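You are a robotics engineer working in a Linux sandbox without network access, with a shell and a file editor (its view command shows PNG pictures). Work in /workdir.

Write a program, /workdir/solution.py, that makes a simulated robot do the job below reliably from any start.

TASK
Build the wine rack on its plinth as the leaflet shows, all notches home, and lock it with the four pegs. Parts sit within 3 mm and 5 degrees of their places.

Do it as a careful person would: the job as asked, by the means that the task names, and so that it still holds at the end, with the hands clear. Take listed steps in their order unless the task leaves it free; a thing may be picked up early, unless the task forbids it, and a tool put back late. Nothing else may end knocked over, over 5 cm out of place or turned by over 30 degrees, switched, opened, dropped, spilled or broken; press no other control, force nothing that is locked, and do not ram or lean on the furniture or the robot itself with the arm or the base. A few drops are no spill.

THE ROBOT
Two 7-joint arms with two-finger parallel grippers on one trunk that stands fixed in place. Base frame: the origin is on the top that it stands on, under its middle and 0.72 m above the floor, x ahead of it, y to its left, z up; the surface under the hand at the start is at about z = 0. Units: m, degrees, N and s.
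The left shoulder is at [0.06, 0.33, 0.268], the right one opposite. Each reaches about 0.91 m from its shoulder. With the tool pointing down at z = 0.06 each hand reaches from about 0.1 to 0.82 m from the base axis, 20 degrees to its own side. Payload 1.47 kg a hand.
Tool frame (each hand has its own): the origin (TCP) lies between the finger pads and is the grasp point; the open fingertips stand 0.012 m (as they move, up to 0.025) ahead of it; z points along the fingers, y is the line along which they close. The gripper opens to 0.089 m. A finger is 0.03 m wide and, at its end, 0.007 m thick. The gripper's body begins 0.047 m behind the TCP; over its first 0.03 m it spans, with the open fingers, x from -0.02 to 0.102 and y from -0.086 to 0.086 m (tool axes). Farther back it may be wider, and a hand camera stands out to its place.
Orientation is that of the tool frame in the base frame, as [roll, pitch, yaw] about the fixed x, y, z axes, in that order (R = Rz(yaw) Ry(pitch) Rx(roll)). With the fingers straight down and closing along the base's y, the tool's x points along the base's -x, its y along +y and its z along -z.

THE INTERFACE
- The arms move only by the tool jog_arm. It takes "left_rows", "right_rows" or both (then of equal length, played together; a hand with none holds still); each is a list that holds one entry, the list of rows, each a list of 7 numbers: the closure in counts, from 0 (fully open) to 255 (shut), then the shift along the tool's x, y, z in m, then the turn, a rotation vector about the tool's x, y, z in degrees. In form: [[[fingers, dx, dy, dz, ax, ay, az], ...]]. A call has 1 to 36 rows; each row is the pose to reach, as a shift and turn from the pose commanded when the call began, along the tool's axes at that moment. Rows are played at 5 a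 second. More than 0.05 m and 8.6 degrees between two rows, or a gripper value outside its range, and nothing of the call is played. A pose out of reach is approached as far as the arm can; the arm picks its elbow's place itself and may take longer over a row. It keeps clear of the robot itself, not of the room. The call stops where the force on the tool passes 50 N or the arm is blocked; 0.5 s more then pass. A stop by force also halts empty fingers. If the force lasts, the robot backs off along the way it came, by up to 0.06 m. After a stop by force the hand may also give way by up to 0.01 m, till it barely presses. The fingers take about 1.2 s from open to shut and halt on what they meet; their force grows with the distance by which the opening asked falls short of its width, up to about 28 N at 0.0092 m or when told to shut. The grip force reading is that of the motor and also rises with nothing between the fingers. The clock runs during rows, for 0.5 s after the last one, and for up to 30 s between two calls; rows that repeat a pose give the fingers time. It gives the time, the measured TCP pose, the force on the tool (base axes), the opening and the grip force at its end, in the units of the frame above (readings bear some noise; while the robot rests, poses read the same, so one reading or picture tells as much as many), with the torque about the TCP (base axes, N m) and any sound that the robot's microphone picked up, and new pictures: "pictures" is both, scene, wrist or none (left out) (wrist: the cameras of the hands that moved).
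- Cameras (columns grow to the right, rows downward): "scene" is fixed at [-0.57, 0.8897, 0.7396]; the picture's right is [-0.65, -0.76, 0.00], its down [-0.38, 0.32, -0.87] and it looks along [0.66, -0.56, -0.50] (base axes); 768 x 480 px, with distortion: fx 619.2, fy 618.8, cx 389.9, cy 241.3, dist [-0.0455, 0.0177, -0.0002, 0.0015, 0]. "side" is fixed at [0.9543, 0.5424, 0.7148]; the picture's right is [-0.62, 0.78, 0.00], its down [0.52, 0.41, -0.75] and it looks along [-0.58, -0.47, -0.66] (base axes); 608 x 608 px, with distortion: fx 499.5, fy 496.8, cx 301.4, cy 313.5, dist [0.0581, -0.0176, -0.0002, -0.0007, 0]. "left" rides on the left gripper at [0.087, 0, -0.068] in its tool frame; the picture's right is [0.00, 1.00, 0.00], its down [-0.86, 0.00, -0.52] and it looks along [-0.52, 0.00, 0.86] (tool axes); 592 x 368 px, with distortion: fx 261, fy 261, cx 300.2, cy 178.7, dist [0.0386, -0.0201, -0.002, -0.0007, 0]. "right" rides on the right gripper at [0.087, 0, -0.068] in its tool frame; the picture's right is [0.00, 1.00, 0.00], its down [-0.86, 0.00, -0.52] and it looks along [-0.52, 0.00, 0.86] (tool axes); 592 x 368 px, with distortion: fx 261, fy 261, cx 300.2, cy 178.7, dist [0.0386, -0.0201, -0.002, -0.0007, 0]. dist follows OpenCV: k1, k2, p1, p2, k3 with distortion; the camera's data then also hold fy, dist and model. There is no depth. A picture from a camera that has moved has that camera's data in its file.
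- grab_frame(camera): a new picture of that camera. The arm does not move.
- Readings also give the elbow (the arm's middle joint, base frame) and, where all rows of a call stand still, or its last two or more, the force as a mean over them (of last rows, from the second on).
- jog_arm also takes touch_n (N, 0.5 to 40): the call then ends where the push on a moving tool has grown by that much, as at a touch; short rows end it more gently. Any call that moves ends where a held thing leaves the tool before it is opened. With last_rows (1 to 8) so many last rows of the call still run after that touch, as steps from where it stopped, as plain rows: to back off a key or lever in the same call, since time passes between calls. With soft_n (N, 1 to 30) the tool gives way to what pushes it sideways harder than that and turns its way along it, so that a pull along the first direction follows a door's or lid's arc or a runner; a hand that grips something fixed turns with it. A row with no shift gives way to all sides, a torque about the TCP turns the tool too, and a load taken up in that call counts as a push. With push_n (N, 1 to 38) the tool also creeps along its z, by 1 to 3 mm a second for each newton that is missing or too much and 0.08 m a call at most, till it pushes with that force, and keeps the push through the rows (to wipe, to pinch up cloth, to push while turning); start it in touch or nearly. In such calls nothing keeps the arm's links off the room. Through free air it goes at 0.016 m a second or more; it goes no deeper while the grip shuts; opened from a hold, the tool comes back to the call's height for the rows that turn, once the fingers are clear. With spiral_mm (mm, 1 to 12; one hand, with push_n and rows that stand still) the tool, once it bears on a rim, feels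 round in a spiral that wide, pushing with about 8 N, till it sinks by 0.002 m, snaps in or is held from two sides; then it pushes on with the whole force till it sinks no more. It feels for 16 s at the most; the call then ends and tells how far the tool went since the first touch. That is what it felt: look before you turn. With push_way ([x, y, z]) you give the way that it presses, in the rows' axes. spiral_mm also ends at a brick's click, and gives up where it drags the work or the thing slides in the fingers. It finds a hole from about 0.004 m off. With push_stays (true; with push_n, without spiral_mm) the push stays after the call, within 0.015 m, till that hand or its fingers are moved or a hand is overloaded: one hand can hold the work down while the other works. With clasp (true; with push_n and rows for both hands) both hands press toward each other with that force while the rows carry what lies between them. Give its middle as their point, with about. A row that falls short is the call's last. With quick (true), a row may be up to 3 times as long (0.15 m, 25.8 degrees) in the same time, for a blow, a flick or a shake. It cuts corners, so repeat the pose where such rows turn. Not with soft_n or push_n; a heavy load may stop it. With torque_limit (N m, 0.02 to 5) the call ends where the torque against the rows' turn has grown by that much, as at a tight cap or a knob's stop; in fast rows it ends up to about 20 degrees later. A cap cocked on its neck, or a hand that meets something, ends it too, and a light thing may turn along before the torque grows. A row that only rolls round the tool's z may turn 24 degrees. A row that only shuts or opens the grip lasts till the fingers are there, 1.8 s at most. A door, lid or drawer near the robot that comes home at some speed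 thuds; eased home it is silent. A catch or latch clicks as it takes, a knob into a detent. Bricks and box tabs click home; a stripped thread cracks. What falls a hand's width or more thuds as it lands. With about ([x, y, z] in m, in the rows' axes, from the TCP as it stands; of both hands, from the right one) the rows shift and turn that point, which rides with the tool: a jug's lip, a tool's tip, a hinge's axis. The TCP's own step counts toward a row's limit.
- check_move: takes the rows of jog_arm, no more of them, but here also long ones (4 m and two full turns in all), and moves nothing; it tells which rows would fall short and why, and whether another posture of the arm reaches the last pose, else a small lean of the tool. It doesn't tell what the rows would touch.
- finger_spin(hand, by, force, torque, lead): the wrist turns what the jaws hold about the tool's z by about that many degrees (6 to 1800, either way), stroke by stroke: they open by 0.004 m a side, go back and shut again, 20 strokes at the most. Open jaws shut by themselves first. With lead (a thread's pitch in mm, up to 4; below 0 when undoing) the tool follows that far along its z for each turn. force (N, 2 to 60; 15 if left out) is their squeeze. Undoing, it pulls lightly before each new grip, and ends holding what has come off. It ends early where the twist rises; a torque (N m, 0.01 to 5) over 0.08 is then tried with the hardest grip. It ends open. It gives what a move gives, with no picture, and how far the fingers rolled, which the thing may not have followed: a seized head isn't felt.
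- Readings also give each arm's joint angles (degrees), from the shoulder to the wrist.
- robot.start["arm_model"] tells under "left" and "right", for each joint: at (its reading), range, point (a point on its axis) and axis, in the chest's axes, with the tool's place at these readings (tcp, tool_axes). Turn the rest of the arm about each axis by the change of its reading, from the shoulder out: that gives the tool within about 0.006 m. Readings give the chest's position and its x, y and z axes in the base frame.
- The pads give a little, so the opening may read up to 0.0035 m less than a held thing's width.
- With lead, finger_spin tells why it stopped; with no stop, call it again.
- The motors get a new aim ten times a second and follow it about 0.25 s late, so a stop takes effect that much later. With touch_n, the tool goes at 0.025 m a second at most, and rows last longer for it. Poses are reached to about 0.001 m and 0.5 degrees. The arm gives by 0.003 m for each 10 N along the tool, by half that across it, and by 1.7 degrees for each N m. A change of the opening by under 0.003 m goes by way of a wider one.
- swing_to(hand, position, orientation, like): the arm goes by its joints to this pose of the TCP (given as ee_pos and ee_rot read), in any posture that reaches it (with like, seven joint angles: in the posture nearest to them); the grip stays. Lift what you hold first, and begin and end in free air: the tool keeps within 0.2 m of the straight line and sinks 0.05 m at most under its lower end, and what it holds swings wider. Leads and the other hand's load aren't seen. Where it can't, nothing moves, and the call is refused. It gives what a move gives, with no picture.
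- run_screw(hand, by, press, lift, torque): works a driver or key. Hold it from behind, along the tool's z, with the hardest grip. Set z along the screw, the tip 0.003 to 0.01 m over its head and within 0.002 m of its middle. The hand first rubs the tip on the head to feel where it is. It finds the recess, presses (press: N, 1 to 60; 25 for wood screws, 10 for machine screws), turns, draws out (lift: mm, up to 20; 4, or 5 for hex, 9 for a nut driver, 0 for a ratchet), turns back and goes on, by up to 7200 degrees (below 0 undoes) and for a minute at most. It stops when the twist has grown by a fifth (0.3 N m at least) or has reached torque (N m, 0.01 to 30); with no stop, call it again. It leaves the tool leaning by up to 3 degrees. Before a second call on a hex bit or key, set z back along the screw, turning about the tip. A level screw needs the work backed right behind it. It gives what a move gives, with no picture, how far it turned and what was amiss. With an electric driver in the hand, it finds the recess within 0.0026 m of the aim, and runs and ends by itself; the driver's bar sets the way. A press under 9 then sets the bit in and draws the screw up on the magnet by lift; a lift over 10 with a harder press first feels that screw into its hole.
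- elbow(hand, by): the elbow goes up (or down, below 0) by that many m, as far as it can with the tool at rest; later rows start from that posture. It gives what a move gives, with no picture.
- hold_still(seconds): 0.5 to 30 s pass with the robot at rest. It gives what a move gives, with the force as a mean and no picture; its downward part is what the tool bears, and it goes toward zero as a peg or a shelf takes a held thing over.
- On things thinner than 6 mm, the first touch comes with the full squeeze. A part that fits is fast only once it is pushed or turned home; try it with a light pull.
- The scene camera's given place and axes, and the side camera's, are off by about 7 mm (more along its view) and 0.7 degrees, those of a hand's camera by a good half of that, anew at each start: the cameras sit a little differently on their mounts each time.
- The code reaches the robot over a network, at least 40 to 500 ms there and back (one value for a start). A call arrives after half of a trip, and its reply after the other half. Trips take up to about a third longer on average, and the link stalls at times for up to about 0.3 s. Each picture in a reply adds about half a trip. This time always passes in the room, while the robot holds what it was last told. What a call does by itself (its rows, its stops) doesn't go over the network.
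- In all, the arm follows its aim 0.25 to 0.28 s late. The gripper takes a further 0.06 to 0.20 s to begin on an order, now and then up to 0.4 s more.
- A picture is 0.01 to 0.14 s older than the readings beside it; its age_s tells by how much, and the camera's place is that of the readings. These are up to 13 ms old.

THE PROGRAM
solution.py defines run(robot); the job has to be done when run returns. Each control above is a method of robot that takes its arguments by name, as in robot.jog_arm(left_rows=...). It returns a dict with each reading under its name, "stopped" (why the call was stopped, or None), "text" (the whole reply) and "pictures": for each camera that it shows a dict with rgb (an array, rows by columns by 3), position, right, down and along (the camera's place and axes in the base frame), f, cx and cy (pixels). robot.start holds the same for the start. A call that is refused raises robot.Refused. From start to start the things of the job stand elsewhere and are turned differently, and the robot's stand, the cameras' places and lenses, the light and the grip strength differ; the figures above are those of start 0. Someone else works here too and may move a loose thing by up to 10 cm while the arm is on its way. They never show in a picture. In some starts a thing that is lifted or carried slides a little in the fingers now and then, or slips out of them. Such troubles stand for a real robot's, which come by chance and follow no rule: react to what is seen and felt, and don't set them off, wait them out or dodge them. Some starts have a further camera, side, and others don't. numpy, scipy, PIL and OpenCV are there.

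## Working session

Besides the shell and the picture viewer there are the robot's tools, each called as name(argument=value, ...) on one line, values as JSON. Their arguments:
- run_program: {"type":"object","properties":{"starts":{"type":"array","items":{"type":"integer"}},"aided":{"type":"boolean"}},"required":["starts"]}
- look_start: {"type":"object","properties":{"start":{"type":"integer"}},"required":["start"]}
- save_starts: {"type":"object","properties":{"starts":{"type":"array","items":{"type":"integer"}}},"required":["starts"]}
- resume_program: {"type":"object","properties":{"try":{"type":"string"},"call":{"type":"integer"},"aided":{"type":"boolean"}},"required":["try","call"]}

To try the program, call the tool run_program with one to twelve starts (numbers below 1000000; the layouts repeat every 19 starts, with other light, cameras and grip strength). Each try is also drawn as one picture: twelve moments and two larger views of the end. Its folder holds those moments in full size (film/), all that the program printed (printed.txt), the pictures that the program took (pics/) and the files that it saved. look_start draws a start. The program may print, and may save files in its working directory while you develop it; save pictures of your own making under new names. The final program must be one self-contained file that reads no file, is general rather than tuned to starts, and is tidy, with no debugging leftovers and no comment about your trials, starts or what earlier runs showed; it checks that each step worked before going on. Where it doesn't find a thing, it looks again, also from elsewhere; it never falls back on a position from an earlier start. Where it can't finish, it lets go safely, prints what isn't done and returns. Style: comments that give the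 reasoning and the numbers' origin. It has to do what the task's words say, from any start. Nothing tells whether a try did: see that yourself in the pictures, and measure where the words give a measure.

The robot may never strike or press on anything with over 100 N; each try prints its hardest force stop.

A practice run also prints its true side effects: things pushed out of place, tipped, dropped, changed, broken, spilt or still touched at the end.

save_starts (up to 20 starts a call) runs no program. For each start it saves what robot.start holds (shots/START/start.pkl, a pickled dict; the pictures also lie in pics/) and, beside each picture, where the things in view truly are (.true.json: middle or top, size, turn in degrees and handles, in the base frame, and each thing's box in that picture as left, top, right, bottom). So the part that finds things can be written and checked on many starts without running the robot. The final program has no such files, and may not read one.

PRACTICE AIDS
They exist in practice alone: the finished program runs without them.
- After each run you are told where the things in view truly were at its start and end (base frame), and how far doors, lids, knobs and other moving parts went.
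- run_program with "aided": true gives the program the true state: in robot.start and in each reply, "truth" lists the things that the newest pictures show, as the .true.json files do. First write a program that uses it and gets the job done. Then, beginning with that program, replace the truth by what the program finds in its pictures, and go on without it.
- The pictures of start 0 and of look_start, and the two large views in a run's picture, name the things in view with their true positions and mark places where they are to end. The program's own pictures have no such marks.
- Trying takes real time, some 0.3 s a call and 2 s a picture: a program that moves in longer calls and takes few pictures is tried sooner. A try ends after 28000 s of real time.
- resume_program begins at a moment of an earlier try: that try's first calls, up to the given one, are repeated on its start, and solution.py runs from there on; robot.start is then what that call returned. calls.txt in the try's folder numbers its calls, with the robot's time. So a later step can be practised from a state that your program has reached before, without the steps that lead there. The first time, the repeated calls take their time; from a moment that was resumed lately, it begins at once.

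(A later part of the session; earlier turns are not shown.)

run_program(starts=[0,7])

```text
start 0: the program ran to its end; ended at 166 s after 74 calls; force stops 0; side effects: none; picture: runs/010_start0/film.png
truly, at the start (base frame, m): rack plinth middle [0.38, -0.03, 0.011], turned -90.0 degrees; notched runner middle [0.057, -0.163, 0.015], turned -91.0 degrees; notched runner middle [0.332, -0.564, 0.015], turned 158.0 degrees; scalloped rail middle [0.18, 0.304, 0.022], turned -89.0 degrees; scalloped rail middle [0.266, 0.34, 0.028], turned -90.0 degrees; side panel middle [0.469, -0.287, 0.059], turned 0.0 degrees; side panel middle [0.469, -0.339, 0.059], turned 0.0 degrees; scalloped rail middle [0.308, 0.34, 0.028], turned -90.0 degrees; scalloped rail middle [0.35, 0.34, 0.028], turned -90.0 degrees; side panel middle [0.469, -0.391, 0.059], turned 0.0 degrees; side panel middle [0.469, -0.443, 0.059], turned 0.0 degrees; scalloped rail middle [0.392, 0.34, 0.028], turned -90.0 degrees; scalloped rail middle [0.434, 0.34, 0.028], turned -90.0 degrees; dark top bar middle [0.3, -0.365, 0.023], turned -90.0 degrees; dark top bar middle [0.342, -0.365, 0.023], turned -90.0 degrees; locking peg middle [0.089, 0.177, 0.007], turned 160.0 degrees
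truly, at the end (base frame, m): rack plinth middle [0.38, -0.03, 0.011], turned -90.0 degrees; notched runner middle [0.057, -0.163, 0.015], turned -91.0 degrees; notched runner middle [0.38, 0.118, 0.028], turned -180.0 degrees; scalloped rail middle [0.18, 0.304, 0.022], turned -89.0 degrees; scalloped rail middle [0.266, 0.34, 0.028], turned -90.0 degrees; side panel middle [0.469, -0.287, 0.059], turned 0.0 degrees; side panel middle [0.469, -0.339, 0.059], turned 0.0 degrees; scalloped rail middle [0.308, 0.34, 0.028], turned -90.0 degrees; scalloped rail middle [0.35, 0.34, 0.028], turned -90.0 degrees; side panel middle [0.469, -0.391, 0.059], turned 0.0 degrees; side panel middle [0.469, -0.443, 0.059], turned 0.0 degrees; scalloped rail middle [0.392, 0.34, 0.028], turned -90.0 degrees; scalloped rail middle [0.434, 0.34, 0.028], turned -90.0 degrees; dark top bar middle [0.3, -0.365, 0.023], turned -90.0 degrees; dark top bar middle [0.342, -0.365, 0.023], turned -90.0 degrees; locking peg middle [0.089, 0.177, 0.007], turned 160.0 degrees
TROUBLE no free way for the left arm
29 166.1 25

start 7: the program ran to its end; ended at 268 s after 163 calls; force stops 0; side effects: slot side2 b is still touched; picture: runs/010_start7/film.png
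truly, at the start (base frame, m): rack plinth middle [0.51, 0.142, 0.011], turned 92.0 degrees; notched runner middle [0.73, 0.455, 0.02], turned -177.0 degrees; notched runner middle [0.824, 0.255, 0.015], turned 121.0 degrees; scalloped rail middle [0.676, -0.24, 0.028], turned 90.0 degrees; scalloped rail middle [0.634, -0.24, 0.028], turned 90.0 degrees; side panel middle [0.431, 0.387, 0.059], turned 180.0 degrees; side panel middle [0.431, 0.439, 0.059], turned 180.0 degrees; scalloped rail middle [0.592, -0.24, 0.028], turned 90.0 degrees; scalloped rail middle [0.55, -0.24, 0.028], turned 90.0 degrees; side panel middle [0.431, 0.491, 0.059], turned 180.0 degrees; side panel middle [0.431, 0.543, 0.059], turned 180.0 degrees; scalloped rail middle [0.508, -0.24, 0.028], turned 90.0 degrees; scalloped rail middle [0.466, -0.24, 0.028], turned 90.0 degrees; dark top bar middle [0.6, 0.465, 0.023], turned 90.0 degrees; dark top bar middle [0.649, 0.633, 0.017], turned 177.0 degrees; locking peg middle [0.802, -0.203, 0.007], turned -134.0 degrees
truly, at the end (base frame, m): rack plinth middle [0.51, 0.142, 0.011], turned 92.0 degrees; notched runner middle [0.504, 0.29, 0.028], turned -178.0 degrees; notched runner middle [0.515, -0.006, 0.028], turned 2.0 degrees; scalloped rail middle [0.676, -0.24, 0.028], turned 90.0 degrees; scalloped rail middle [0.634, -0.24, 0.028], turned 90.0 degrees; side panel middle [0.431, 0.387, 0.059], turned 180.0 degrees; side panel middle [0.431, 0.439, 0.059], turned 180.0 degrees; scalloped rail middle [0.592, -0.24, 0.028], turned 90.0 degrees; scalloped rail middle [0.55, -0.24, 0.028], turned 90.0 degrees; side panel middle [0.431, 0.491, 0.059], turned 180.0 degrees; side panel middle [0.515, -0.006, 0.149], turned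 -178.0 degrees; scalloped rail middle [0.444, 0.137, 0.055], turned -88.0 degrees; scalloped rail middle [0.574, 0.144, 0.044], turned 92.0 degrees; dark top bar middle [0.6, 0.465, 0.023], turned 90.0 degrees; dark top bar middle [0.649, 0.633, 0.017], turned 177.0 degrees; locking peg middle [0.802, -0.203, 0.007], turned -134.0 degrees
TROUBLE the rack is not where it was
58 268.1 29
```

```bash
cd /workdir && ls && ls runs | tail -8 && wc -l src/*.py dev/*.py && cat runs/010_start0/log.txt | tail -60
```

```text
dev
dumptruth.py
pics
runs
shots
solution.py
src
start0
v
009_start13
009_start14
009_start15
009_start16
009_start17
009_start18
010_start0
010_start7
    83 src/10_math.py
    90 src/20_kin.py
   208 src/30_shapes.py
   317 src/40_motion.py
   292 src/50_sight.py
   151 src/55_find.py
   175 src/60_watch.py
   179 src/70_plan.py
   120 src/80_work.py
    38 dev/ba0.py
    27 dev/base0.py
    33 dev/base1.py
    34 dev/cal.py
    10 dev/chk_pegs.py
    13 dev/chk_survey.py
     8 dev/draw.py
  1615 dev/k.py
    22 dev/kin0.py
    18 dev/mast.py
    21 dev/ortho.py
    21 dev/plan_all.py
    13 dev/plan_pegs.py
    13 dev/refresh_lay.py
    11 dev/sheet.py
   130 dev/tr.py
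    24 dev/why.py
     6 dev/x_build.py
    34 dev/x_common.py
     8 dev/x_survey.py
  3714 total
  72.8 #35 found leaflet at (0.623, 0.329, 0.133) 0.645 0.492 247
  72.8 #35 found plinth at (0.379, -0.030, 0.010) 0.710 0.737 1062
  72.8 #35 found side panel at (0.469, -0.443, 0.059) 0.822 0.599 555
  72.8 #35 found side panel at (0.469, -0.390, 0.059) 0.724 0.571 740
  72.8 #35 found side panel at (0.469, -0.338, 0.059) 0.704 0.582 706
  72.8 #35 found side panel at (0.469, -0.287, 0.059) 0.638 0.688 781
  72.8 #35 found rail at (0.433, 0.340, 0.027) 0.892 0.738 1520
  72.8 #35 found rail at (0.391, 0.340, 0.027) 0.881 0.744 1742
  72.8 #35 found rail at (0.349, 0.340, 0.028) 0.836 0.754 1906
  72.8 #35 found rail at (0.307, 0.340, 0.028) 0.756 0.754 1854
  72.8 #35 found rail at (0.265, 0.340, 0.028) 0.727 0.724 1819
  72.8 #35 found rail at (0.179, 0.304, 0.022) 0.718 0.720 1261
  72.8 #35 found runner at (0.056, -0.163, 0.015) 0.799 0.750 448
  72.8 #35 found runner at (0.332, -0.564, 0.015) 0.699 0.756 421
  72.8 #35 found top bar at (0.342, -0.365, 0.023) 0.620 0.718 673
  72.8 #35 found top bar at (0.300, -0.365, 0.023) 0.616 0.703 792
  72.8 #35 found peg block at (0.213, -0.050, 0.016) 0.677 0.798 499
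  72.8 #35 found rail holder at (0.328, 0.340, 0.008) 0.645 0.514 1183
  72.8 #35 found bar holder at (0.279, -0.365, 0.007) 0.741 0.617 737
  72.8 #35 found panel holder at (0.468, -0.364, 0.014) 0.363 0.585 222
  72.8 #35 found peg at (0.157, -0.041, 0.008) 0.801 0.668 469
  72.8 #35 found peg at (0.158, 0.075, 0.006) 0.788 0.639 294
  72.8 #35 found peg at (0.169, -0.198, 0.007) 0.751 0.722 272
  72.8 #35 found peg at (0.088, 0.177, 0.006) 0.719 0.725 229
 120.0 #49 take right runner at (0.331, -0.564, 0.015) 1.500 (0.0 0.0 35.1 | 180.00 0.00 0.00) 0.030
 132.0 #53   refit runner 0.781 75 (-0.2 -0.2 -0.4 | 0.07 -0.00 0.07)
 133.8 #55   refit runner 0.773 143 (-0.1 0.1 -0.2 | 0.14 0.09 -0.01)
 137.2 #56   down None (0.0 0.1 0.1 | -0.10 0.01 -0.36) [0.7 0.6 0.7]
 139.2 #57   shut 0.014 27.700 (-0.1 0.1 -0.1 | -0.10 0.01 -0.36) [-0.5  0.7 -0.5]
 140.8 #58   lift None 0.014 [ 1.2  0.3 -0.4]
 140.8 #59   refit runner 0.684 46 (0.6 -0.3 -0.4 | 0.18 0.15 0.05)
 146.4 #62   refit runner 0.656 46 (0.6 0.0 0.7 | -0.07 -0.48 -0.02)
 146.4 #62   refit plinth 0.820 25 (0.9 -0.3 0.5 | -0.02 0.01 -0.05)
 146.4 #62   off (1.7 -0.4 39.1 | -0.13 -0.39 0.05)
 149.6 #64   refit runner 0.663 44 (-0.8 -0.1 -0.1 | -0.11 1.12 -0.02)
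 149.6 #64   refit plinth 0.778 17 (-0.5 -0.2 0.0 | -0.00 0.01 -0.07)
 149.6 #64   off (-1.7 0.8 -0.4 | 0.02 1.16 0.09)
 151.3 #66   refit runner 0.648 44 (-0.0 0.0 0.2 | -0.12 0.09 0.02)
 151.3 #66   refit plinth 0.817 17 (0.2 -0.1 -0.0 | 0.00 -0.01 -0.02)
 151.3 #66   off (0.2 -0.2 0.6 | 0.00 0.16 0.11)
 154.3 #67   in None (0.4 0.1 -1.6 | -0.02 0.68 0.18) [-0.1 -1.1  4.4] [-0.07  0.33  0.04] clock: 154.3 left_ee_pos: [0.4227, 0.3934, 0.392] left_ee_rot: [179.8, 0.1, -89.9] left_wrist_force: [-0.1, 0.0, 0.1] left_ft_torque: [-0.04, 0.0, -0.02] left_finger_gap: 0.0889 left_grip_force: 0.0 l
 155.7 #68   rest (0.4 0.1 -1.6 | -0.02 0.68 0.18) [-0.3 -0.9  3.5]
 156.8 #69   eased (0.4 0.2 -1.6 | -0.02 0.68 0.18) [-0.6 -1.3  3.1]
 160.2 #72   refit runner 0.688 75 (-1.0 0.9 -3.8 | 0.03 1.49 0.13)
 160.2 #72   placed (-1.0 0.9 -3.8 | 0.03 1.49 0.13)
 160.2 #72 take left runner at (0.056, -0.163, 0.015) 2.200 (-16.0 0.0 35.1 | 180.00 0.00 0.00) 0.030
       TROUBLE no free way for the left arm
```

```bash
cd /workdir && cat src/00*.py src/10_math.py src/20_kin.py src/30_shapes.py
```

```text
import collections
import functools
import itertools
import math

import cv2
import numpy as np
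from scipy.spatial.transform import Rotation

X, Y, Z = np.eye(3)
HANDS = ("left", "right")


# ---------------------------------------------------------------- poses
# A pose is a 4 x 4 matrix; lengths are in metres, angles in degrees unless a name says otherwise.

def pose(position=(0, 0, 0), rotation=np.eye(3)):
    t = np.eye(4)
    t[:3, :3], t[:3, 3] = rotation, position
    return t


def shift(x=0.0, y=0.0, z=0.0):
    return pose((x, y, z))


def turn(axis, degrees):
    return pose(rotation=cv2.Rodrigues(np.asarray(axis, float) * math.radians(degrees))[0])


def twist(v):
    """The pose for a small motion: v holds a shift and a rotation vector in radians."""
    return pose(v[:3], cv2.Rodrigues(np.array(v[3:], float))[0])


def untwist(t):
    return np.r_[t[:3, 3], Rotation.from_matrix(t[:3, :3]).as_rotvec()]


def inverse(t):
    return pose(-t[:3, :3].T @ t[:3, 3], t[:3, :3].T)


def apply(t, points):
    return np.asarray(points, float) @ t[:3, :3].T + t[:3, 3]


def apply_all(poses, points):
    poses = np.asarray(poses)
    return points @ poses[:, :3, :3].transpose(0, 2, 1) + poses[:, None, :3, 3]


def unit(v):
    return v / np.maximum(np.linalg.norm(v, axis=-1, keepdims=True), 1e-12)


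def flat(x, y, z, yaw):
    return shift(x, y, z) @ turn(Z, yaw)


def yaw_of(t):
    return math.degrees(math.atan2(t[1, 0], t[0, 0]))


def wrap(degrees, period=360.0):
    return (degrees + period / 2) % period - period / 2


def apart(a, b):
    """Distance and angle between two poses."""
    v = untwist(inverse(a) @ b)
    return np.linalg.norm(v[:3]), math.degrees(np.linalg.norm(v[3:]))


def blend(a, b, share):
    return a @ twist(untwist(inverse(a) @ b) * share)


def other(hand):
    return HANDS[1 - HANDS.index(hand)]


DOWN = pose(rotation=np.diag([1.0, -1.0, -1.0]))  # fingers straight down, hand camera toward +x


# ---------------------------------------------------------------- kinematics

def spin(axis, radians):
    """Rotation matrices about one axis for an array of angles."""
    k = np.cross(np.eye(3), axis)
    a = np.asarray(radians)[..., None, None]
    return np.eye(3) + np.sin(a) * k + (1 - np.cos(a)) * (k @ k)


class Arm:
    """One arm's geometry, taken from arm_model and turned back to all joints at zero (stretched upward).

    The robot's own solver lets the elbow drift on long turns, so postures are chosen here, always with
    the elbow in the upright plane through the shoulder (third joint at zero)."""

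    def __init__(self, model, chest):
        self.limits = np.array(model["range"], float)
        t, axes, points = chest, [], []
        for at, point, axis in zip(model["at"], model["point"], model["axis"]):
            axes.append(np.round(t[:3, :3] @ axis))  # at zero each axis lies along one of the base's
            points.append(apply(t, point))
            t = t @ shift(*point) @ turn(unit(np.array(axis)), -at) @ inverse(shift(*point))
        self.axes, self.points = np.array(axes), np.array(points)
        self.tool = pose(apply(t, model["tcp"]), np.round(t[:3, :3] @ np.array(model["tool_axes"]).T))
        self.shoulder = self.points[1]
        self.upper, self.fore = self.points[3] - self.points[1], self.points[5] - self.points[3]
        self.offset, _, self.length = self.tool[:3, 3] - self.points[5]

    def links(self, q):
        """For postures (n, 7): how each link has moved from its place at zero, (n, 7, 4, 4)."""
        q = np.radians(np.atleast_2d(q))
        out, t = np.zeros((len(q), 7, 4, 4)), np.eye(4)
        for j in range(7):
            step = np.tile(np.eye(4), (len(q), 1, 1))
            step[:, :3, :3] = spin(self.axes[j], q[:, j])
            step[:, :3, 3] = self.points[j] - step[:, :3, :3] @ self.points[j]
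            out[:, j] = t = t @ step
        return out

    def forward(self, q):
        return self.links(q)[:, 6] @ self.tool

    def _reach(self, wrist):
        """First, second and fourth joint (radians) for wrist centres, and the cosine of the elbow's bend."""
        d = wrist - self.shoulder
        a, b = np.linalg.norm(self.upper), np.linalg.norm(self.fore)
        lean_a, lean_b = math.atan2(self.upper[0], self.upper[2]), math.atan2(self.fore[0], self.fore[2])
        cosine = ((d ** 2).sum(-1) - a * a - b * b) / (2 * a * b)
        bend = np.arccos(np.clip(cosine, -1, 1))
        lift = np.arctan2(np.hypot(d[..., 0], d[..., 1]), d[..., 2])
        lift = lift - np.arctan2(b * np.sin(bend), a + b * np.cos(bend))
        return np.arctan2(d[..., 1], d[..., 0]), lift - lean_a, bend + lean_a - lean_b, cosine

    def postures(self, tool):
        """All postures for a tool pose that keep clear of joint ends and singular places.

        The wrist centre lies on a circle round the tool's axis; it is right where the forearm lies in
        the plane of that axis and the centre, which a scan round the circle finds."""
        r, z = tool[:3, :3], tool[:3, 2]

        def trial(angle):
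            out = np.cos(angle)[:, None] * r[:, 0] + np.sin(angle)[:, None] * r[:, 1]
            q1, q2, q4, cosine = self._reach(tool[:3, 3] - self.length * z - self.offset * out)
            forearm = np.c_[np.sin(q2 + q4) * np.cos(q1), np.sin(q2 + q4) * np.sin(q1), np.cos(q2 + q4)]
            across = np.cos(angle)[:, None] * r[:, 1] - np.sin(angle)[:, None] * r[:, 0]
            return (forearm * across).sum(1), q1, q2, q4, cosine, forearm, out, across

        angle = np.linspace(-np.pi, np.pi, 121) + 1e-4
        miss = trial(angle)[0]
        i = np.flatnonzero(miss[:-1] * miss[1:] < 0)
        angle = angle[i] + (angle[1] - angle[0]) * miss[i] / (miss[i] - miss[i + 1])
        miss, q1, q2, q4, cosine, forearm, out, across = trial(angle)
        level = np.c_[-np.sin(q1), np.cos(q1), 0 * q1]
        q5 = np.arctan2((np.cross(level, across) * forearm).sum(1), (level * across).sum(1))
        q6 = np.arctan2(-(forearm * out).sum(1), forearm @ z)
        q7 = math.atan2(self.tool[1, 0], self.tool[0, 0]) + angle
        q = np.degrees(np.c_[q1, q2, 0 * q1, q4, q5, q6, -q7]) * self.axes.sum(1)
        q[:, 6] = wrap(q[:, 6])
        good = (cosine < 0.965) & (cosine > -1) & (abs(miss) < 0.01) & (abs(q[:, 5]) > 12)  # elbow bent by 15
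        good &= ((q > self.limits[:, 0] + 6) & (q < self.limits[:, 1] - 6)).all(1)
        return q[good]

    def posture(self, tool, near=None):
        """The posture nearest to another, else the one with the least rolled forearm; None out of reach."""
        found = self.postures(tool)
        if not len(found):
            return None
        return found[np.argmin(abs(found[:, 4]) if near is None else abs(found - near).sum(1))]


# ---------------------------------------------------------------- the things
# All sizes were measured in rectified close-ups from the hand cameras. A wooden part has x along it, y across
# its thickness and z up, with the origin in the middle of its lower side.

THICK = 0.014
NOTCH_WIDTH, NOTCH_DEPTH = 0.0146, 0.010
RAIL_SPAN, SIDE_SPAN = 0.148, 0.065  # from the middle to the notches, on a rail and on the short parts
PLINTH_TOP, GROOVE_FLOOR = 0.021, 0.014
HOLDER_FLOOR = 0.006
PEG_SHAFT, PEG_HEAD, PEG_RADIUS = 0.040, 0.014, 0.009
LEAFLET_UP = np.array([0, 0.5, 0.866])


def line_marks(a, b, face, other_face, step):
    """Marks along a straight edge: rows of point, direction and the normals of the two faces that meet there."""
    a, b = np.array(a, float), np.array(b, float)
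    count = max(2, round(np.linalg.norm(b - a) / step))
    return [np.r_[a + (b - a) * (i + 0.7) / (count + 0.4), unit(b - a), face, other_face] for i in range(count)]


def prism_marks(outline, y0, y1, step):
    """Marks on the edges of an outline in x and z (counter-clockwise) that is drawn out from y0 to y1."""
    corners = np.array([(x, 0.0, z) for x, z in outline])
    normals = np.cross(Y, unit(np.roll(corners, -1, 0) - corners))
    marks = []
    for a, b, normal, before in zip(corners, np.roll(corners, -1, 0), normals, np.roll(normals, 1, 0)):
        marks += line_marks(a + y0 * Y, b + y0 * Y, normal, -Y, step)
        marks += line_marks(a + y1 * Y, b + y1 * Y, normal, Y, step)
        if normal @ before < 0.9:  # a real corner, not a facet of a curve
            marks += line_marks(a + y0 * Y, a + y1 * Y, normal, before, min(step, (y1 - y0) / 3))
    return marks


def box_marks(box, step):
    x0, x1, y0, y1, z0, z1 = box
    return prism_marks([(x0, z0), (x1, z0), (x1, z1), (x0, z1)], y0, y1, step)


def hole_marks(x, y, z, radius=0.004):
    outward = [np.array([math.cos(a), math.sin(a), 0]) for a in np.arange(8) * np.pi / 4]
    return [np.r_[np.array([x, y, z]) + radius * d, np.cross(Z, d), Z, -d] for d in outward]


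class Shape:
    """A kind of thing: its colour, marks on its edges for the cameras, and boxes that fill it."""

    def __init__(self, name, colour, marks, boxes):
        self.name, self.colour, self.marks = name, colour, np.array(marks)
        self.boxes = np.array(boxes, float).reshape(-1, 3, 2)
        self.low, self.high = self.boxes[..., 0].min(0), self.boxes[..., 1].max(0)
        self.middle, self.bounds = (self.low + self.high) / 2, np.c_[self.low, self.high]

    def marks_from(self, eye):
        return self.marks[(((eye - self.marks[:, :3])[:, None] * self.marks[:, 6:].reshape(-1, 2, 3)).sum(2) > 0).any(1)]

    def distance(self, points):
        """Distance of points in the shape's own frame from it, below zero inside."""
        over = np.maximum(self.boxes[..., 0] - points[..., None, :], points[..., None, :] - self.boxes[..., 1])
        return (np.linalg.norm(np.maximum(over, 0), axis=-1) + np.minimum(over.max(-1), 0)).min(-1)

    def balls(self):
        """Balls (x, y, z, radius) that stand for the part while it is carried."""
        xs = np.linspace(self.low[0] + 0.006, self.high[0] - 0.006, round(self.high[0] / 0.009))
        zs = np.linspace(0.006, self.high[2] - 0.006, round(self.high[2] / 0.02) + 1)
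        points = np.array([(x, 0, z) for x in xs for z in zs])
        points = points[self.distance(points) < 0]
        return np.c_[points, np.full(len(points), THICK / 2)]


class Peg(Shape):
    """Round about z, with the origin under the head and the tip toward -z."""

    OUTLINE = np.array([(0, -0.0395), (0.0024, -0.0395), (0.0036, -0.030), (0.0036, 0), (PEG_RADIUS, 0),
                        (PEG_RADIUS, 0.0115), (0.0065, PEG_HEAD), (0, PEG_HEAD)])  # radius and height

    def __init__(self):
        head = [(-x, x, -y, y, 0, z) for x, y, z in ((0.0084, 0.0032, 0.0115), (0.0032, 0.0084, 0.0115),
                                                     (0.0063, 0.0063, 0.0115), (0.0046, 0.0046, PEG_HEAD))]
        super().__init__("peg", "yellow", [], [(-0.0025, 0.0025, -0.0025, 0.0025, -PEG_SHAFT, 0)] + head)

    def marks_from(self, eye):
        """A round thing's outline moves with the eye: two lines along shaft and head, and stretches of the rims."""
        toward = unit(eye * (1, 1, 0))
        side, marks = np.cross(Z, toward), []
        if np.linalg.norm(eye[:2]) > 0.3 * abs(eye[2]):  # seen end on, the lines shrink to nothing
            for ((r0, z0), (r1, z1)), s in itertools.product(self.OUTLINE[[[1, 2], [2, 3], [4, 5]]], (side, -side)):
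                marks += line_marks(r0 * s + z0 * Z, r1 * s + z1 * Z, toward, unit(s - 0.5 * toward), 0.003)
        normals = unit(np.diff(self.OUTLINE, axis=0)[:, ::-1] * (1, -1))
        for i in (1, 4, 5, 6):
            for angle in np.linspace(0, 2 * np.pi, 8 if i == 1 else 18, endpoint=False):
                section = np.array([toward * math.cos(angle) + side * math.sin(angle), Z])
                point, faces = self.OUTLINE[i] @ section, normals[i - 1:i + 1] @ section
                if np.prod(faces @ (eye - point)) < 0:  # one face shows and the other does not
                    marks.append(np.r_[point, np.cross(Z, section[0]), faces.ravel()])
        return np.reshape(marks, (-1, 12))

    def balls(self):
        return np.array([(0, 0, 0.007, 0.009)] + [(0, 0, z, 0.0037) for z in np.linspace(-0.036, -0.004, 6)])


def wooden_part(name, colour, half, height, span, below, above, bevel=False, scallops=(), holes=False):
    """A board of the kit, from its half length and height and what is cut into it."""
    a, b = span - NOTCH_WIDTH / 2, span + NOTCH_WIDTH / 2
    lower = [(a, 0), (a, NOTCH_DEPTH), (b, NOTCH_DEPTH), (b, 0)] if below else []
    upper = [(b, height), (b, height - NOTCH_DEPTH), (a, height - NOTCH_DEPTH), (a, height)] if above else []
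    end = [(half, 0), (half, height - 0.010), (half - 0.0118, height)] if bevel else [(half, 0), (half, height)]
    right = lower + end + upper
    radius, rim = 0.0408, 0.0353  # a scallop is 70.6 mm wide and 20.3 mm deep
    arcs = [(c + x, height - 0.0203 + radius - math.sqrt(radius ** 2 - x * x))
            for c in scallops for x in np.linspace(rim, -rim, 7)]
    marks = prism_marks(right + arcs + [(-x, z) for x, z in right[::-1]], -THICK / 2, THICK / 2, 0.008)
    web = (NOTCH_DEPTH * below, height - NOTCH_DEPTH * above)
    pieces = [(-a, a, 0, height - 0.020 * bool(scallops))]
    for s in (-1, 1):
        pieces += [(*sorted((s * a, s * b)), *web), (*sorted((s * b, s * half)), 0, height - 0.005 * bevel)]
        if scallops:
            pieces += [(*sorted((s * x0, s * x1)), 0, z) for x0, x1, z in
                       ((0.0353, 0.0538, height), (0.025, 0.064, 0.032), (0.1244, a, height), (0.114, a, 0.032))]
        if holes:
            marks += hole_marks(s * span, 0, web[1])
    return Shape(name, colour, marks, [(x0, x1, -THICK / 2, THICK / 2, z0, z1) for x0, x1, z0, z1 in pieces])


def plinth_shape():
    """x runs along the rails. The grooves are 15 x 181 mm."""
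    marks = box_marks((-0.178, 0.178, -0.104, 0.104, 0, PLINTH_TOP), 0.012)
    boxes = [(-0.178, 0.178, -0.104, 0.104, 0, GROOVE_FLOOR), (-0.1404, 0.1404, -0.104, 0.104, 0, PLINTH_TOP)]
    for s in (-1, 1):
        boxes += [(*sorted((s * 0.1556, s * 0.178)), -0.104, 0.104, 0, PLINTH_TOP),
                  (-0.178, 0.178, *sorted((s * 0.0906, s * 0.104)), 0, PLINTH_TOP)]
        for t in (-1, 1):
            x, y = s * RAIL_SPAN, t * 0.0906
            marks += line_marks((x - 0.0076, y, PLINTH_TOP), (x + 0.0076, y, PLINTH_TOP), Z, -t * Y, 0.005)
    return Shape("plinth", "yellow", marks, boxes)


def leaflet_shape():
    """A 423 x 305 mm board that leans back (toward +y) at 60 degrees from its lower edge, on a foot."""
    up = LEAFLET_UP
    face, half, top = np.cross(X, up), 0.2115 * X, 0.305 * up
    marks = line_marks(-half, half, face, -up, 0.02) + line_marks(top - half, top + half, face, up, 0.02)
    marks += line_marks(half, top + half, face, X, 0.02) + line_marks(-half, top - half, face, -X, 0.02)
    boxes = [(-0.212, 0.212, z * 0.577, 0.192 - 0.13 * z, z, z + 0.0102) for z in np.arange(26) * 0.0102]
    return Shape("leaflet", "white", marks, boxes)


def bench_shape():
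    """The table (1.30 x 0.78 m) with the wall at its +x end and the 0.15 m partition along its +y side.

    Behind the partition there is another table, whose things are lower than it."""
    marks = line_marks((-0.65, -0.391, 0), (0.65, -0.391, 0), Z, -Y, 0.04)
    marks += line_marks((-0.65, 0.391, 0), (0.65, 0.391, 0), Z, Y, 0.04)
    marks += line_marks((-0.65, -0.391, 0), (-0.65, 0.391, 0), Z, -X, 0.04)
    marks += line_marks((0.65, -0.391, 0), (0.65, 0.391, 0), Z, X, 0.04)
    return Shape("bench", "table", marks, [(-0.65, 0.65, -0.391, 0.391, -0.2, 0), (-0.65, 0.66, 0.391, 0.41, 0, 0.15),
                                           (0.68, 1.0, -2, 2, -0.2, 2), (-0.65, 0.66, 0.41, 1.0, -0.2, 0.0)])


def holder_shape(name, slots, pitch, lug_at, lug_top):
    """A plate with two rows of lugs (16 mm wide, at y = +-lug_at) between which parts stand."""
    half, side = (slots - 1) * pitch / 2 + 0.016, lug_at + 0.008
    boxes = [(-half, half, -side, side, 0, HOLDER_FLOOR)]
    walls = [-half] + [(i - (slots - 1) / 2) * pitch + s * 0.0082 for i in range(slots) for s in (-1, 1)] + [half]
    boxes += [(x0, x1, y - 0.008, y + 0.008, HOLDER_FLOOR, lug_top)
              for x0, x1 in zip(walls[::2], walls[1::2]) for y in (-lug_at, lug_at)]
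    marks = box_marks(boxes[0], 0.015) + [m for b in boxes[1:] for m in box_marks(b, 0.02) if m[2] > lug_top - 1e-6]
    return Shape(name, "grey", marks, boxes)


RUNNER = wooden_part("runner", "red", 0.090, 0.030, SIDE_SPAN, False, True)
PANEL = wooden_part("side panel", "red", 0.090, 0.106, SIDE_SPAN, True, True)
BAR = wooden_part("top bar", "brown", 0.090, 0.034, SIDE_SPAN, True, False, bevel=True, holes=True)
RAIL = wooden_part("rail", "yellow", 0.172, 0.044, RAIL_SPAN, True, True, scallops=(0.0891, 0, -0.0891), holes=True)
PEG, PLINTH, LEAFLET, BENCH = Peg(), plinth_shape(), leaflet_shape(), bench_shape()
BLOCK = Shape("peg block", "grey", box_marks((-0.1, 0.1, -0.014, 0.014, 0, 0.032), 0.012),
              [(-0.1, 0.1, -0.014, 0.014, 0, 0.032)])
HOLDERS = (holder_shape("rail holder", 6, 0.042, 0.092, 0.017), holder_shape("bar holder", 4, 0.042, 0.042, 0.014),
           holder_shape("panel holder", 4, 0.052, 0.042, 0.028))
LAYERS = (RUNNER, RAIL, PANEL, RAIL, PANEL, RAIL, BAR)  # steps 2 to 8 of the leaflet, two parts each


class Body:
    """One thing in the room. Once it is built in, it has the plinth as its base and moves with that."""

    def __init__(self, shape, where, base=None):
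        self.shape, self.base, self.pose = shape, base, where

    @property
    def pose(self):
        return self.on_base if self.base is None else self.base.pose @ self.on_base

    @pose.setter
    def pose(self, where):
        self.on_base = where if self.base is None else inverse(self.base.pose) @ where

    @property
    def middle(self):
        return apply(self.pose, self.shape.middle)

    def distance(self, points):
        return self.shape.distance(apply(inverse(self.pose), points))

    def __str__(self):
        return "%s at (%.3f, %.3f, %.3f)" % (self.shape.name, *self.middle)cat: 'src/00*.py': No such file or directory
```

```bash
cd /workdir && cat src/40_motion.py
```

```text
# ---------------------------------------------------------------- the robot's own shape, as balls (x, y, z, radius)

OPEN = 0.0888
# The camera mast between the arms: foot, bracket and the pole that leans backward.
MAST = np.array([(0, 0, z, r) for z, r in ((0.008, 0.052), (0.034, 0.051), (0.06, 0.04))]
                + [(x, y, 0.09, 0.016) for x in np.arange(-0.009, 0.06, 0.016) for y in (-0.017, 0, 0.017)]
                + [(x, 0, 0.095, 0.04) for x in (-0.1, -0.07, -0.04)]
                + [(-0.26 * (z - 0.12), 0, z, 0.03) for z in np.arange(0.12, 0.8, 0.035)])


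def tip_ahead(gap):
    """How far the fingertips stand ahead of the TCP: each swings on a 55 mm link, upright at an 18 mm gap."""
    return math.sqrt(0.055 ** 2 - (gap / 2 - 0.009) ** 2) - 0.0299


def counts_for(gap):
    return float(np.clip(255 * (1 - gap / 0.089), 0, 255))


def finger_boxes(gap):
    """Pads (7 mm thick), their backs (13 mm) and the knuckles, in the tool's frame."""
    tip, g = tip_ahead(gap), gap / 2
    sizes = ((0.016, g, g + 0.007, tip - 0.040, tip), (0.010, g, g + 0.013, tip - 0.040, tip - 0.011),
             (0.015, g + 0.002, g + 0.018, tip - 0.070, tip - 0.037), (0.009, g + 0.01, g + 0.036, tip - 0.07, tip - 0.046))
    return np.array([[(-x, x), sorted((s * y0, s * y1)), (z0, z1)] for x, y0, y1, z0, z1 in sizes for s in (-1, 1)])


@functools.lru_cache(64)
def hand_balls(gap):
    tip, g = tip_ahead(gap), gap / 2
    balls = [(0.092, 0, -0.083, 0.024), (0.06, 0, -0.105, 0.014), (-0.045, 0, -0.09, 0.023), (-0.045, 0, -0.11, 0.023)]
    for s in (-1, 1):
        balls += [(x, s * (g + 0.0035), tip - back, 0.0035) for x in (-0.012, -0.004, 0.004, 0.012)
                  for back in (0.0035, 0.011, 0.02, 0.03)]
        balls += [(x, s * (g + 0.007), tip - back, 0.0065) for x in (-0.004, 0.004) for back in (0.016, 0.026, 0.036)]
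        balls += [(x, s * (g + 0.010), tip - back, 0.010) for x in (-0.006, 0.006) for back in (0.047, 0.06)]
        balls += [(0, s * (g + 0.026), tip - 0.058, 0.011), (0, s * (0.042 + 0.6 * g), -0.045, 0.018)]
        balls += [(x, s * y, -0.062, 0.018) for x in (-0.013, 0.013) for y in (0.013, 0.039)]
        balls += [(0, s * 0.021, z, 0.037) for z in (-0.095, -0.135)]
    return np.array(balls)


def arm_balls(arm):
    """Balls on the links at zero, and the link of each. The joint housings bulge to one side by up to 0.13 m."""
    shoulder, elbow, wrist = arm.points[[1, 3, 5]]
    rows = [(0, shoulder, 0, (0.01, -0.07), 0, 0.058), (1, shoulder, 0, (0, -0.072), 0.065, 0.053),
            (1, shoulder, 0, (0, -0.06), 0.125, 0.053), (1, shoulder, 0, (0,), 0.185, 0.050),
            (2, shoulder, 0.015, (0,), 0.24, 0.050), (2, elbow, 0, (0.01, -0.04, -0.08), 0, 0.052),
            (3, elbow, -0.045, (0, -0.07), 0.045, 0.052), (3, elbow, -0.0775, (0, -0.04), 0.095, 0.052),
            (4, wrist, 0, (0,), -0.18, 0.046), (4, wrist, 0, (0.01,), -0.125, 0.046), (4, wrist, 0, (0.035,), -0.065, 0.047),
            (4, wrist, 0, (0, 0.05), 0, 0.047), (5, wrist, -0.04, (0,), 0, 0.046), (5, wrist, -0.076, (0,), -0.01, 0.05),
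            (5, wrist, -0.076, (0,), 0.04, 0.045), (5, wrist, -0.076, (0,), 0.085, 0.05)]
    balls = np.array([(link, *(origin + (x, y, z)), r) for link, origin, x, ys, z, r in rows for y in ys])
    return balls[:, 1:], balls[:, 0].astype(int)


def column_balls(arm):
    """The column under a shoulder, with its flange and the plugs behind it."""
    x, y, _ = arm.shoulder
    return np.array([(x, y, z, 0.052) for z in np.arange(0.02, 0.24, 0.035)] + [(x - 0.07, y, 0.02, 0.03)]
                    + [(x + 0.052 * math.cos(a), y + 0.052 * math.sin(a), 0, 0.013) for a in np.arange(0, 6.2, 0.35)])


def between_balls(centres, radii, balls):
    """Least gap of each set of balls (n, m, 3) from fixed balls."""
    square = (centres ** 2).sum(-1)[..., None] + (balls[:, :3] ** 2).sum(-1) - 2 * centres @ balls[:, :3].T
    return (np.sqrt(np.maximum(square, 0)) - radii[:, None] - balls[:, 3]).min((1, 2))


class Trouble(Exception):
    """A step did not work; the text says what was seen or felt."""


class Mover:
    """Moves the arms through a room of known bodies without touching them."""

    ROOM = 0.022  # kept free on the way: the balls' fit, the bodies' places and the arm's lag are each good to 7 mm

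    def __init__(self, robot):
        self.robot, self.last = robot, robot.start
        chest = pose(robot.start["chest position"], np.round(robot.start["chest axes"]).T)
        self.arms = {h: Arm(robot.start["arm_model"][h], chest) for h in HANDS}
        self.arm_balls = {h: arm_balls(self.arms[h]) for h in HANDS}
        self.fixed = np.vstack([MAST] + [column_balls(arm) for arm in self.arms.values()])
        self.counts = {h: counts_for(self.gap(h)) for h in HANDS}
        self.held = {h: None for h in HANDS}  # (body, its pose in the tool's frame)
        self.bodies = []
        self.random = np.random.default_rng(0)

    # ---- readings

    def tool(self, hand):
        rotation = Rotation.from_euler("xyz", self.last[hand + "_ee_rot"], degrees=True).as_matrix()
        return pose(self.last[hand + "_ee_pos"], rotation)

    def joints(self, hand):
        return np.array(self.last[hand + "_joint angles"], float)

    def gap(self, hand):
        return float(self.last[hand + "_finger_gap"])

    def force(self, hand):
        return np.array(self.last[hand + "_wrist_force"], float)

    # ---- clearance

    def balls(self, hand, postures, gap=None, load=None):
        """Centres (n, m, 3) and radii of an arm's balls, with the hand and its load; and how many are the arm's."""
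        links = self.arms[hand].links(postures)
        on_arm, link = self.arm_balls[hand]
        on_tool = hand_balls(self.gap(hand) if gap is None else gap)
        if load is not None:
            carried = load[0].shape.balls
            on_tool = np.vstack([on_tool, np.c_[apply(load[1], carried[:, :3]), carried[:, 3]]])
        tools = links[:, 6] @ self.arms[hand].tool
        centres = [np.einsum("nmij,mj->nmi", links[:, link, :3, :3], on_arm[:, :3]) + links[..., :3, 3][:, link],
                   apply_all(tools, on_tool[:, :3])]
        return np.concatenate(centres, 1), np.r_[on_arm[:, 3], on_tool[:, 3]], len(on_arm)

    def balls_now(self, hand):
        centres, radii, _ = self.balls(hand, self.joints(hand), load=self.held[hand])
        return np.c_[centres[0], radii]

    def gaps(self, centres, radii, skip=()):
        """The least gap of each set of balls (n, m, 3) from the bodies that are in neither hand; 40 mm at most."""
        least = np.full(len(centres), 0.04)
        low, high = centres.min((0, 1)), centres.max((0, 1))
        middle, span = (low + high) / 2, np.linalg.norm(high - low) / 2 + radii.max() + 0.04
        for body in self.bodies:
            if body in skip or any(h and body is h[0] for h in self.held.values()):
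                continue
            where, shape = body.pose, body.shape
            local = (middle - where[:3, 3]) @ where[:3, :3]
            if np.maximum(shape.low - local, local - shape.high).max() < span:
                local = (centres - where[:3, 3]) @ where[:3, :3]
                which, ball = np.nonzero(np.maximum(shape.low - local, local - shape.high).max(-1) < radii + 0.04)
                np.minimum.at(least, which, shape.distance(local[which, ball]) - radii[ball])
        return least

    def clearance(self, hand, postures, gap=None, load=None, skip=(), idle=False, grow=1.0):
        """For each posture the least gap to the bodies, the robot's fixed parts and, with `idle`, the other arm."""
        centres, radii, on_arm = self.balls(hand, postures, gap, load)
        link = self.arm_balls[hand][1]
        least = self.gaps(centres, radii * grow, (*skip, load and load[0]))
        outer = np.r_[link >= 2, np.ones(len(radii) - on_arm, bool)]
        least = np.minimum(least, between_balls(centres[:, outer], radii[outer] * grow, self.fixed))
        for own in np.flatnonzero(link <= 1):  # the hand and its load against the arm's own shoulder and upper arm
            gaps = np.linalg.norm(centres[:, on_arm:] - centres[:, own, None], axis=-1) - radii[on_arm:] - radii[own]
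            least = np.minimum(least, gaps.min(1))
        if idle:  # 15 mm more, since the robot refuses a way that its own check finds too near
            least = np.minimum(least, between_balls(centres, radii, self.balls_now(other(hand))) - 0.015)
        return least

    # ---- ways by the joints

    @staticmethod
    def steps(a, b):
        """Postures from a to b, about 20 mm apart at the hand."""
        count = int(abs(b - a) @ (0.6, 0.6, 0.5, 0.5, 0.3, 0.3, 0.2) / 1.5) + 2
        return np.linspace(a, b, count)

    def route(self, hand, start, goal, load=None, idle=False, avoid=None):
        """Postures by which to get from one to another with straight joint moves, or None.

        The direct way is tried first, then ways over raised, drawn-in postures, then over random ones."""
        def gaps(postures):
            found = self.clearance(hand, postures, load=load, idle=idle)
            if avoid is not None:
                found = np.minimum(found, between_balls(*self.balls(hand, postures, load=load)[:2], avoid) - 0.015)
            return found

        ends = gaps(np.array([start, goal]))
        nodes = [start, goal]
        floors = [min(self.ROOM, end - 0.002) for end in ends]  # a tight end may be left, but not made tighter
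        known = {}

        def free(i, j):
            if (i, j) not in known:
                way = self.steps(nodes[i], nodes[j])
                along = np.minimum(np.arange(len(way)) / 5, 1)
                need = np.minimum(floors[i] + (self.ROOM - floors[i]) * along, floors[j] + (self.ROOM - floors[j]) * along[::-1])
                known[i, j] = known[j, i] = all((gaps(way[k::4]) >= need[k::4]).all() for k in (2, 0, 1, 3) if k < len(way))
            return known[i, j]

        for attempt in range(4):
            if attempt:
                extra = []
                for share, (lean, bend) in itertools.product((0, 0.5, 1), ((-5, 85), (-25, 115), (-45, 135), (10, 60))):
                    q = start + (goal - start) * share
                    extra.append([q[0], lean, 0, bend, q[4] * (attempt == 1), 180 - lean - bend, q[6]])
                if attempt > 1:
                    extra = np.array(extra * 2) + self.random.normal(size=(24, 7)) * (25, 12, 0, 12, 10, 20, 50)
                extra = np.clip(extra, self.arms[hand].limits[:, 0] + 8, self.arms[hand].limits[:, 1] - 8)
                extra = extra[gaps(extra) >= self.ROOM]
                nodes += list(extra)
                floors += [self.ROOM] * len(extra)
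            for _ in range(40):
                path = self._shortest(np.array(nodes), known)
                if path is None:
                    break
                if all(free(i, j) for i, j in zip(path, path[1:])):
                    return [nodes[i] for i in path]
        return None

    @staticmethod
    def _shortest(nodes, known):
        """The shortest chain from node 0 to node 1 over links that are not known to be blocked."""
        cost = np.linalg.norm((nodes[:, None] - nodes) * (1, 1, 1, 1, 0.5, 0.5, 0.3), axis=-1) + 15
        for (i, j), free in known.items():
            if not free:
                cost[i, j] = np.inf
        total, before = np.r_[0, np.full(len(nodes) - 1, np.inf)], np.zeros(len(nodes), int)
        for _ in range(5):
            reach = total[:, None] + cost
            better = reach.min(0) < total
            total[better], before[better] = reach.min(0)[better], reach.argmin(0)[better]
        if not np.isfinite(total[1]):
            return None
        path = [1]
        while path[-1]:
            path.append(before[path[-1]])
        return path[::-1]

    def make_way(self, hand, postures, load=None, sight=None):
        """Moves the other arm off the given postures of this one, and off the balls `sight`, if it is near them."""
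        idle = other(hand)
        centres, radii, _ = self.balls(hand, postures, load=load)
        big = radii > 0.006
        swept = np.c_[centres[:, big].reshape(-1, 3), np.tile(radii[big], len(centres))]
        swept = swept[np.unique(np.round(swept / 0.025), axis=0, return_index=True)[1]]  # one ball to a 25 mm cell
        if sight is not None:
            swept = np.vstack([swept, sight])

        def room(q):
            return between_balls(*self.balls(idle, q, load=self.held[idle])[:2], swept)

        now = self.joints(idle)
        if room(now)[0] > 0.06:
            return
        rests = np.array([(q1, lean, 0, bend, 0, 180 - lean - bend, np.clip(now[6], -100, 100))
                          for q1 in range(-110, 111, 20) for lean, bend in ((-40, 125), (-20, 110), (-55, 120), (-25, 75))], float)
        rests = rests[self.clearance(idle, rests, load=self.held[idle]) > 0.03]
        for rest in rests[np.argsort(abs(rests - now).sum(1) / 3000 - np.minimum(room(rests), 0.16))][:6]:
            way = self.route(idle, now, rest, self.held[idle], idle=True)
            if way is not None:
                self.follow(idle, way)
                return

    def go(self, hand, goal, then=(), sight=None):
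        """Takes an arm to a posture; the other arm first makes way for that and for the postures in `then`."""
        way = self.route(hand, self.joints(hand), goal, self.held[hand])
        if way is not None:
            postures = np.vstack([self.steps(a, b)[::2] for a, b in zip(way, way[1:])] + [goal, *then])
            self.make_way(hand, postures, self.held[hand], sight)
            if between_balls(*self.balls(hand, postures, load=self.held[hand])[:2], self.balls_now(other(hand))).min() < 0.03:
                way = self.route(hand, self.joints(hand), goal, self.held[hand], idle=True)
        if way is None:
            raise Trouble("no free way for the %s arm" % hand)
        self.follow(hand, way)

    def follow(self, hand, way):
        for a, b in zip(way, way[1:]):
            self._swing(hand, a, b)

    def _swing(self, hand, a, b):
        """One straight joint move, halved until the tool's arc is well inside what swing_to allows."""
        if abs(a - b).max() < 0.3:
            return
        tools = self.arms[hand].forward(np.linspace(a, b, 9))
        arc = tools[:, :3, 3]
        bulge = np.linalg.norm(arc - np.linspace(arc[0], arc[-1], 9), axis=1).max()
        if bulge > 0.12 or arc[:, 2].min() < arc[[0, -1], 2].min() - 0.03:
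            self._swing(hand, a, (a + b) / 2)
            self._swing(hand, (a + b) / 2, b)
            return
        angles = Rotation.from_matrix(tools[-1, :3, :3]).as_euler("xyz", degrees=True)
        try:
            self.last = self.robot.swing_to(hand=hand, position=arc[-1].tolist(), orientation=angles.tolist(), like=b.tolist())
        except self.robot.Refused as refusal:
            raise Trouble("the %s arm's swing was refused: %s" % (hand, refusal))
        if self.last["stopped"]:
            raise Trouble("the %s arm's swing stopped: %s" % (hand, self.last["stopped"]))

    # ---- straight moves of the tool

    def line_postures(self, hand, tools, near=None):
        """Postures that follow tool poses without a jump, or None."""
        out = []
        for tool in tools:
            q = self.arms[hand].posture(tool, out[-1] if out else near)
            if q is None or (out and abs(q - out[-1]).max() > 45):
                return None
            out.append(q)
        return np.array(out)

    def step(self, hand, change=np.eye(4), gap=None, pace=0.03, rest=0, **options):
        """Moves the tool straight by a change of pose in its own axes, `pace` metres to a row.

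        Returns why the call stopped, or None."""
        if gap is not None:
            self.counts[hand] = counts_for(gap)
        v = untwist(change)
        v[3:] = np.degrees(v[3:])
        count = min(36 - rest, max(1, math.ceil(max(np.linalg.norm(v[:3]) / pace, np.linalg.norm(v[3:]) / 6))))
        rows = [[self.counts[hand], *(v * min(i, count) / count).tolist()] for i in range(1, count + rest + 1)]
        self.last = self.robot.jog_arm(**{hand + "_rows": [rows]}, **options)
        return self.last["stopped"]

    def line(self, hand, target, **options):
        """The same, to a pose. Counting from the measured pose takes out the arm's own lasting error."""
        return self.step(hand, inverse(self.tool(hand)) @ target, **options)

    def slide(self, hand, way, **options):
        """The same, by a shift in the base's axes."""
        return self.line(hand, shift(*way) @ self.tool(hand), **options)
```

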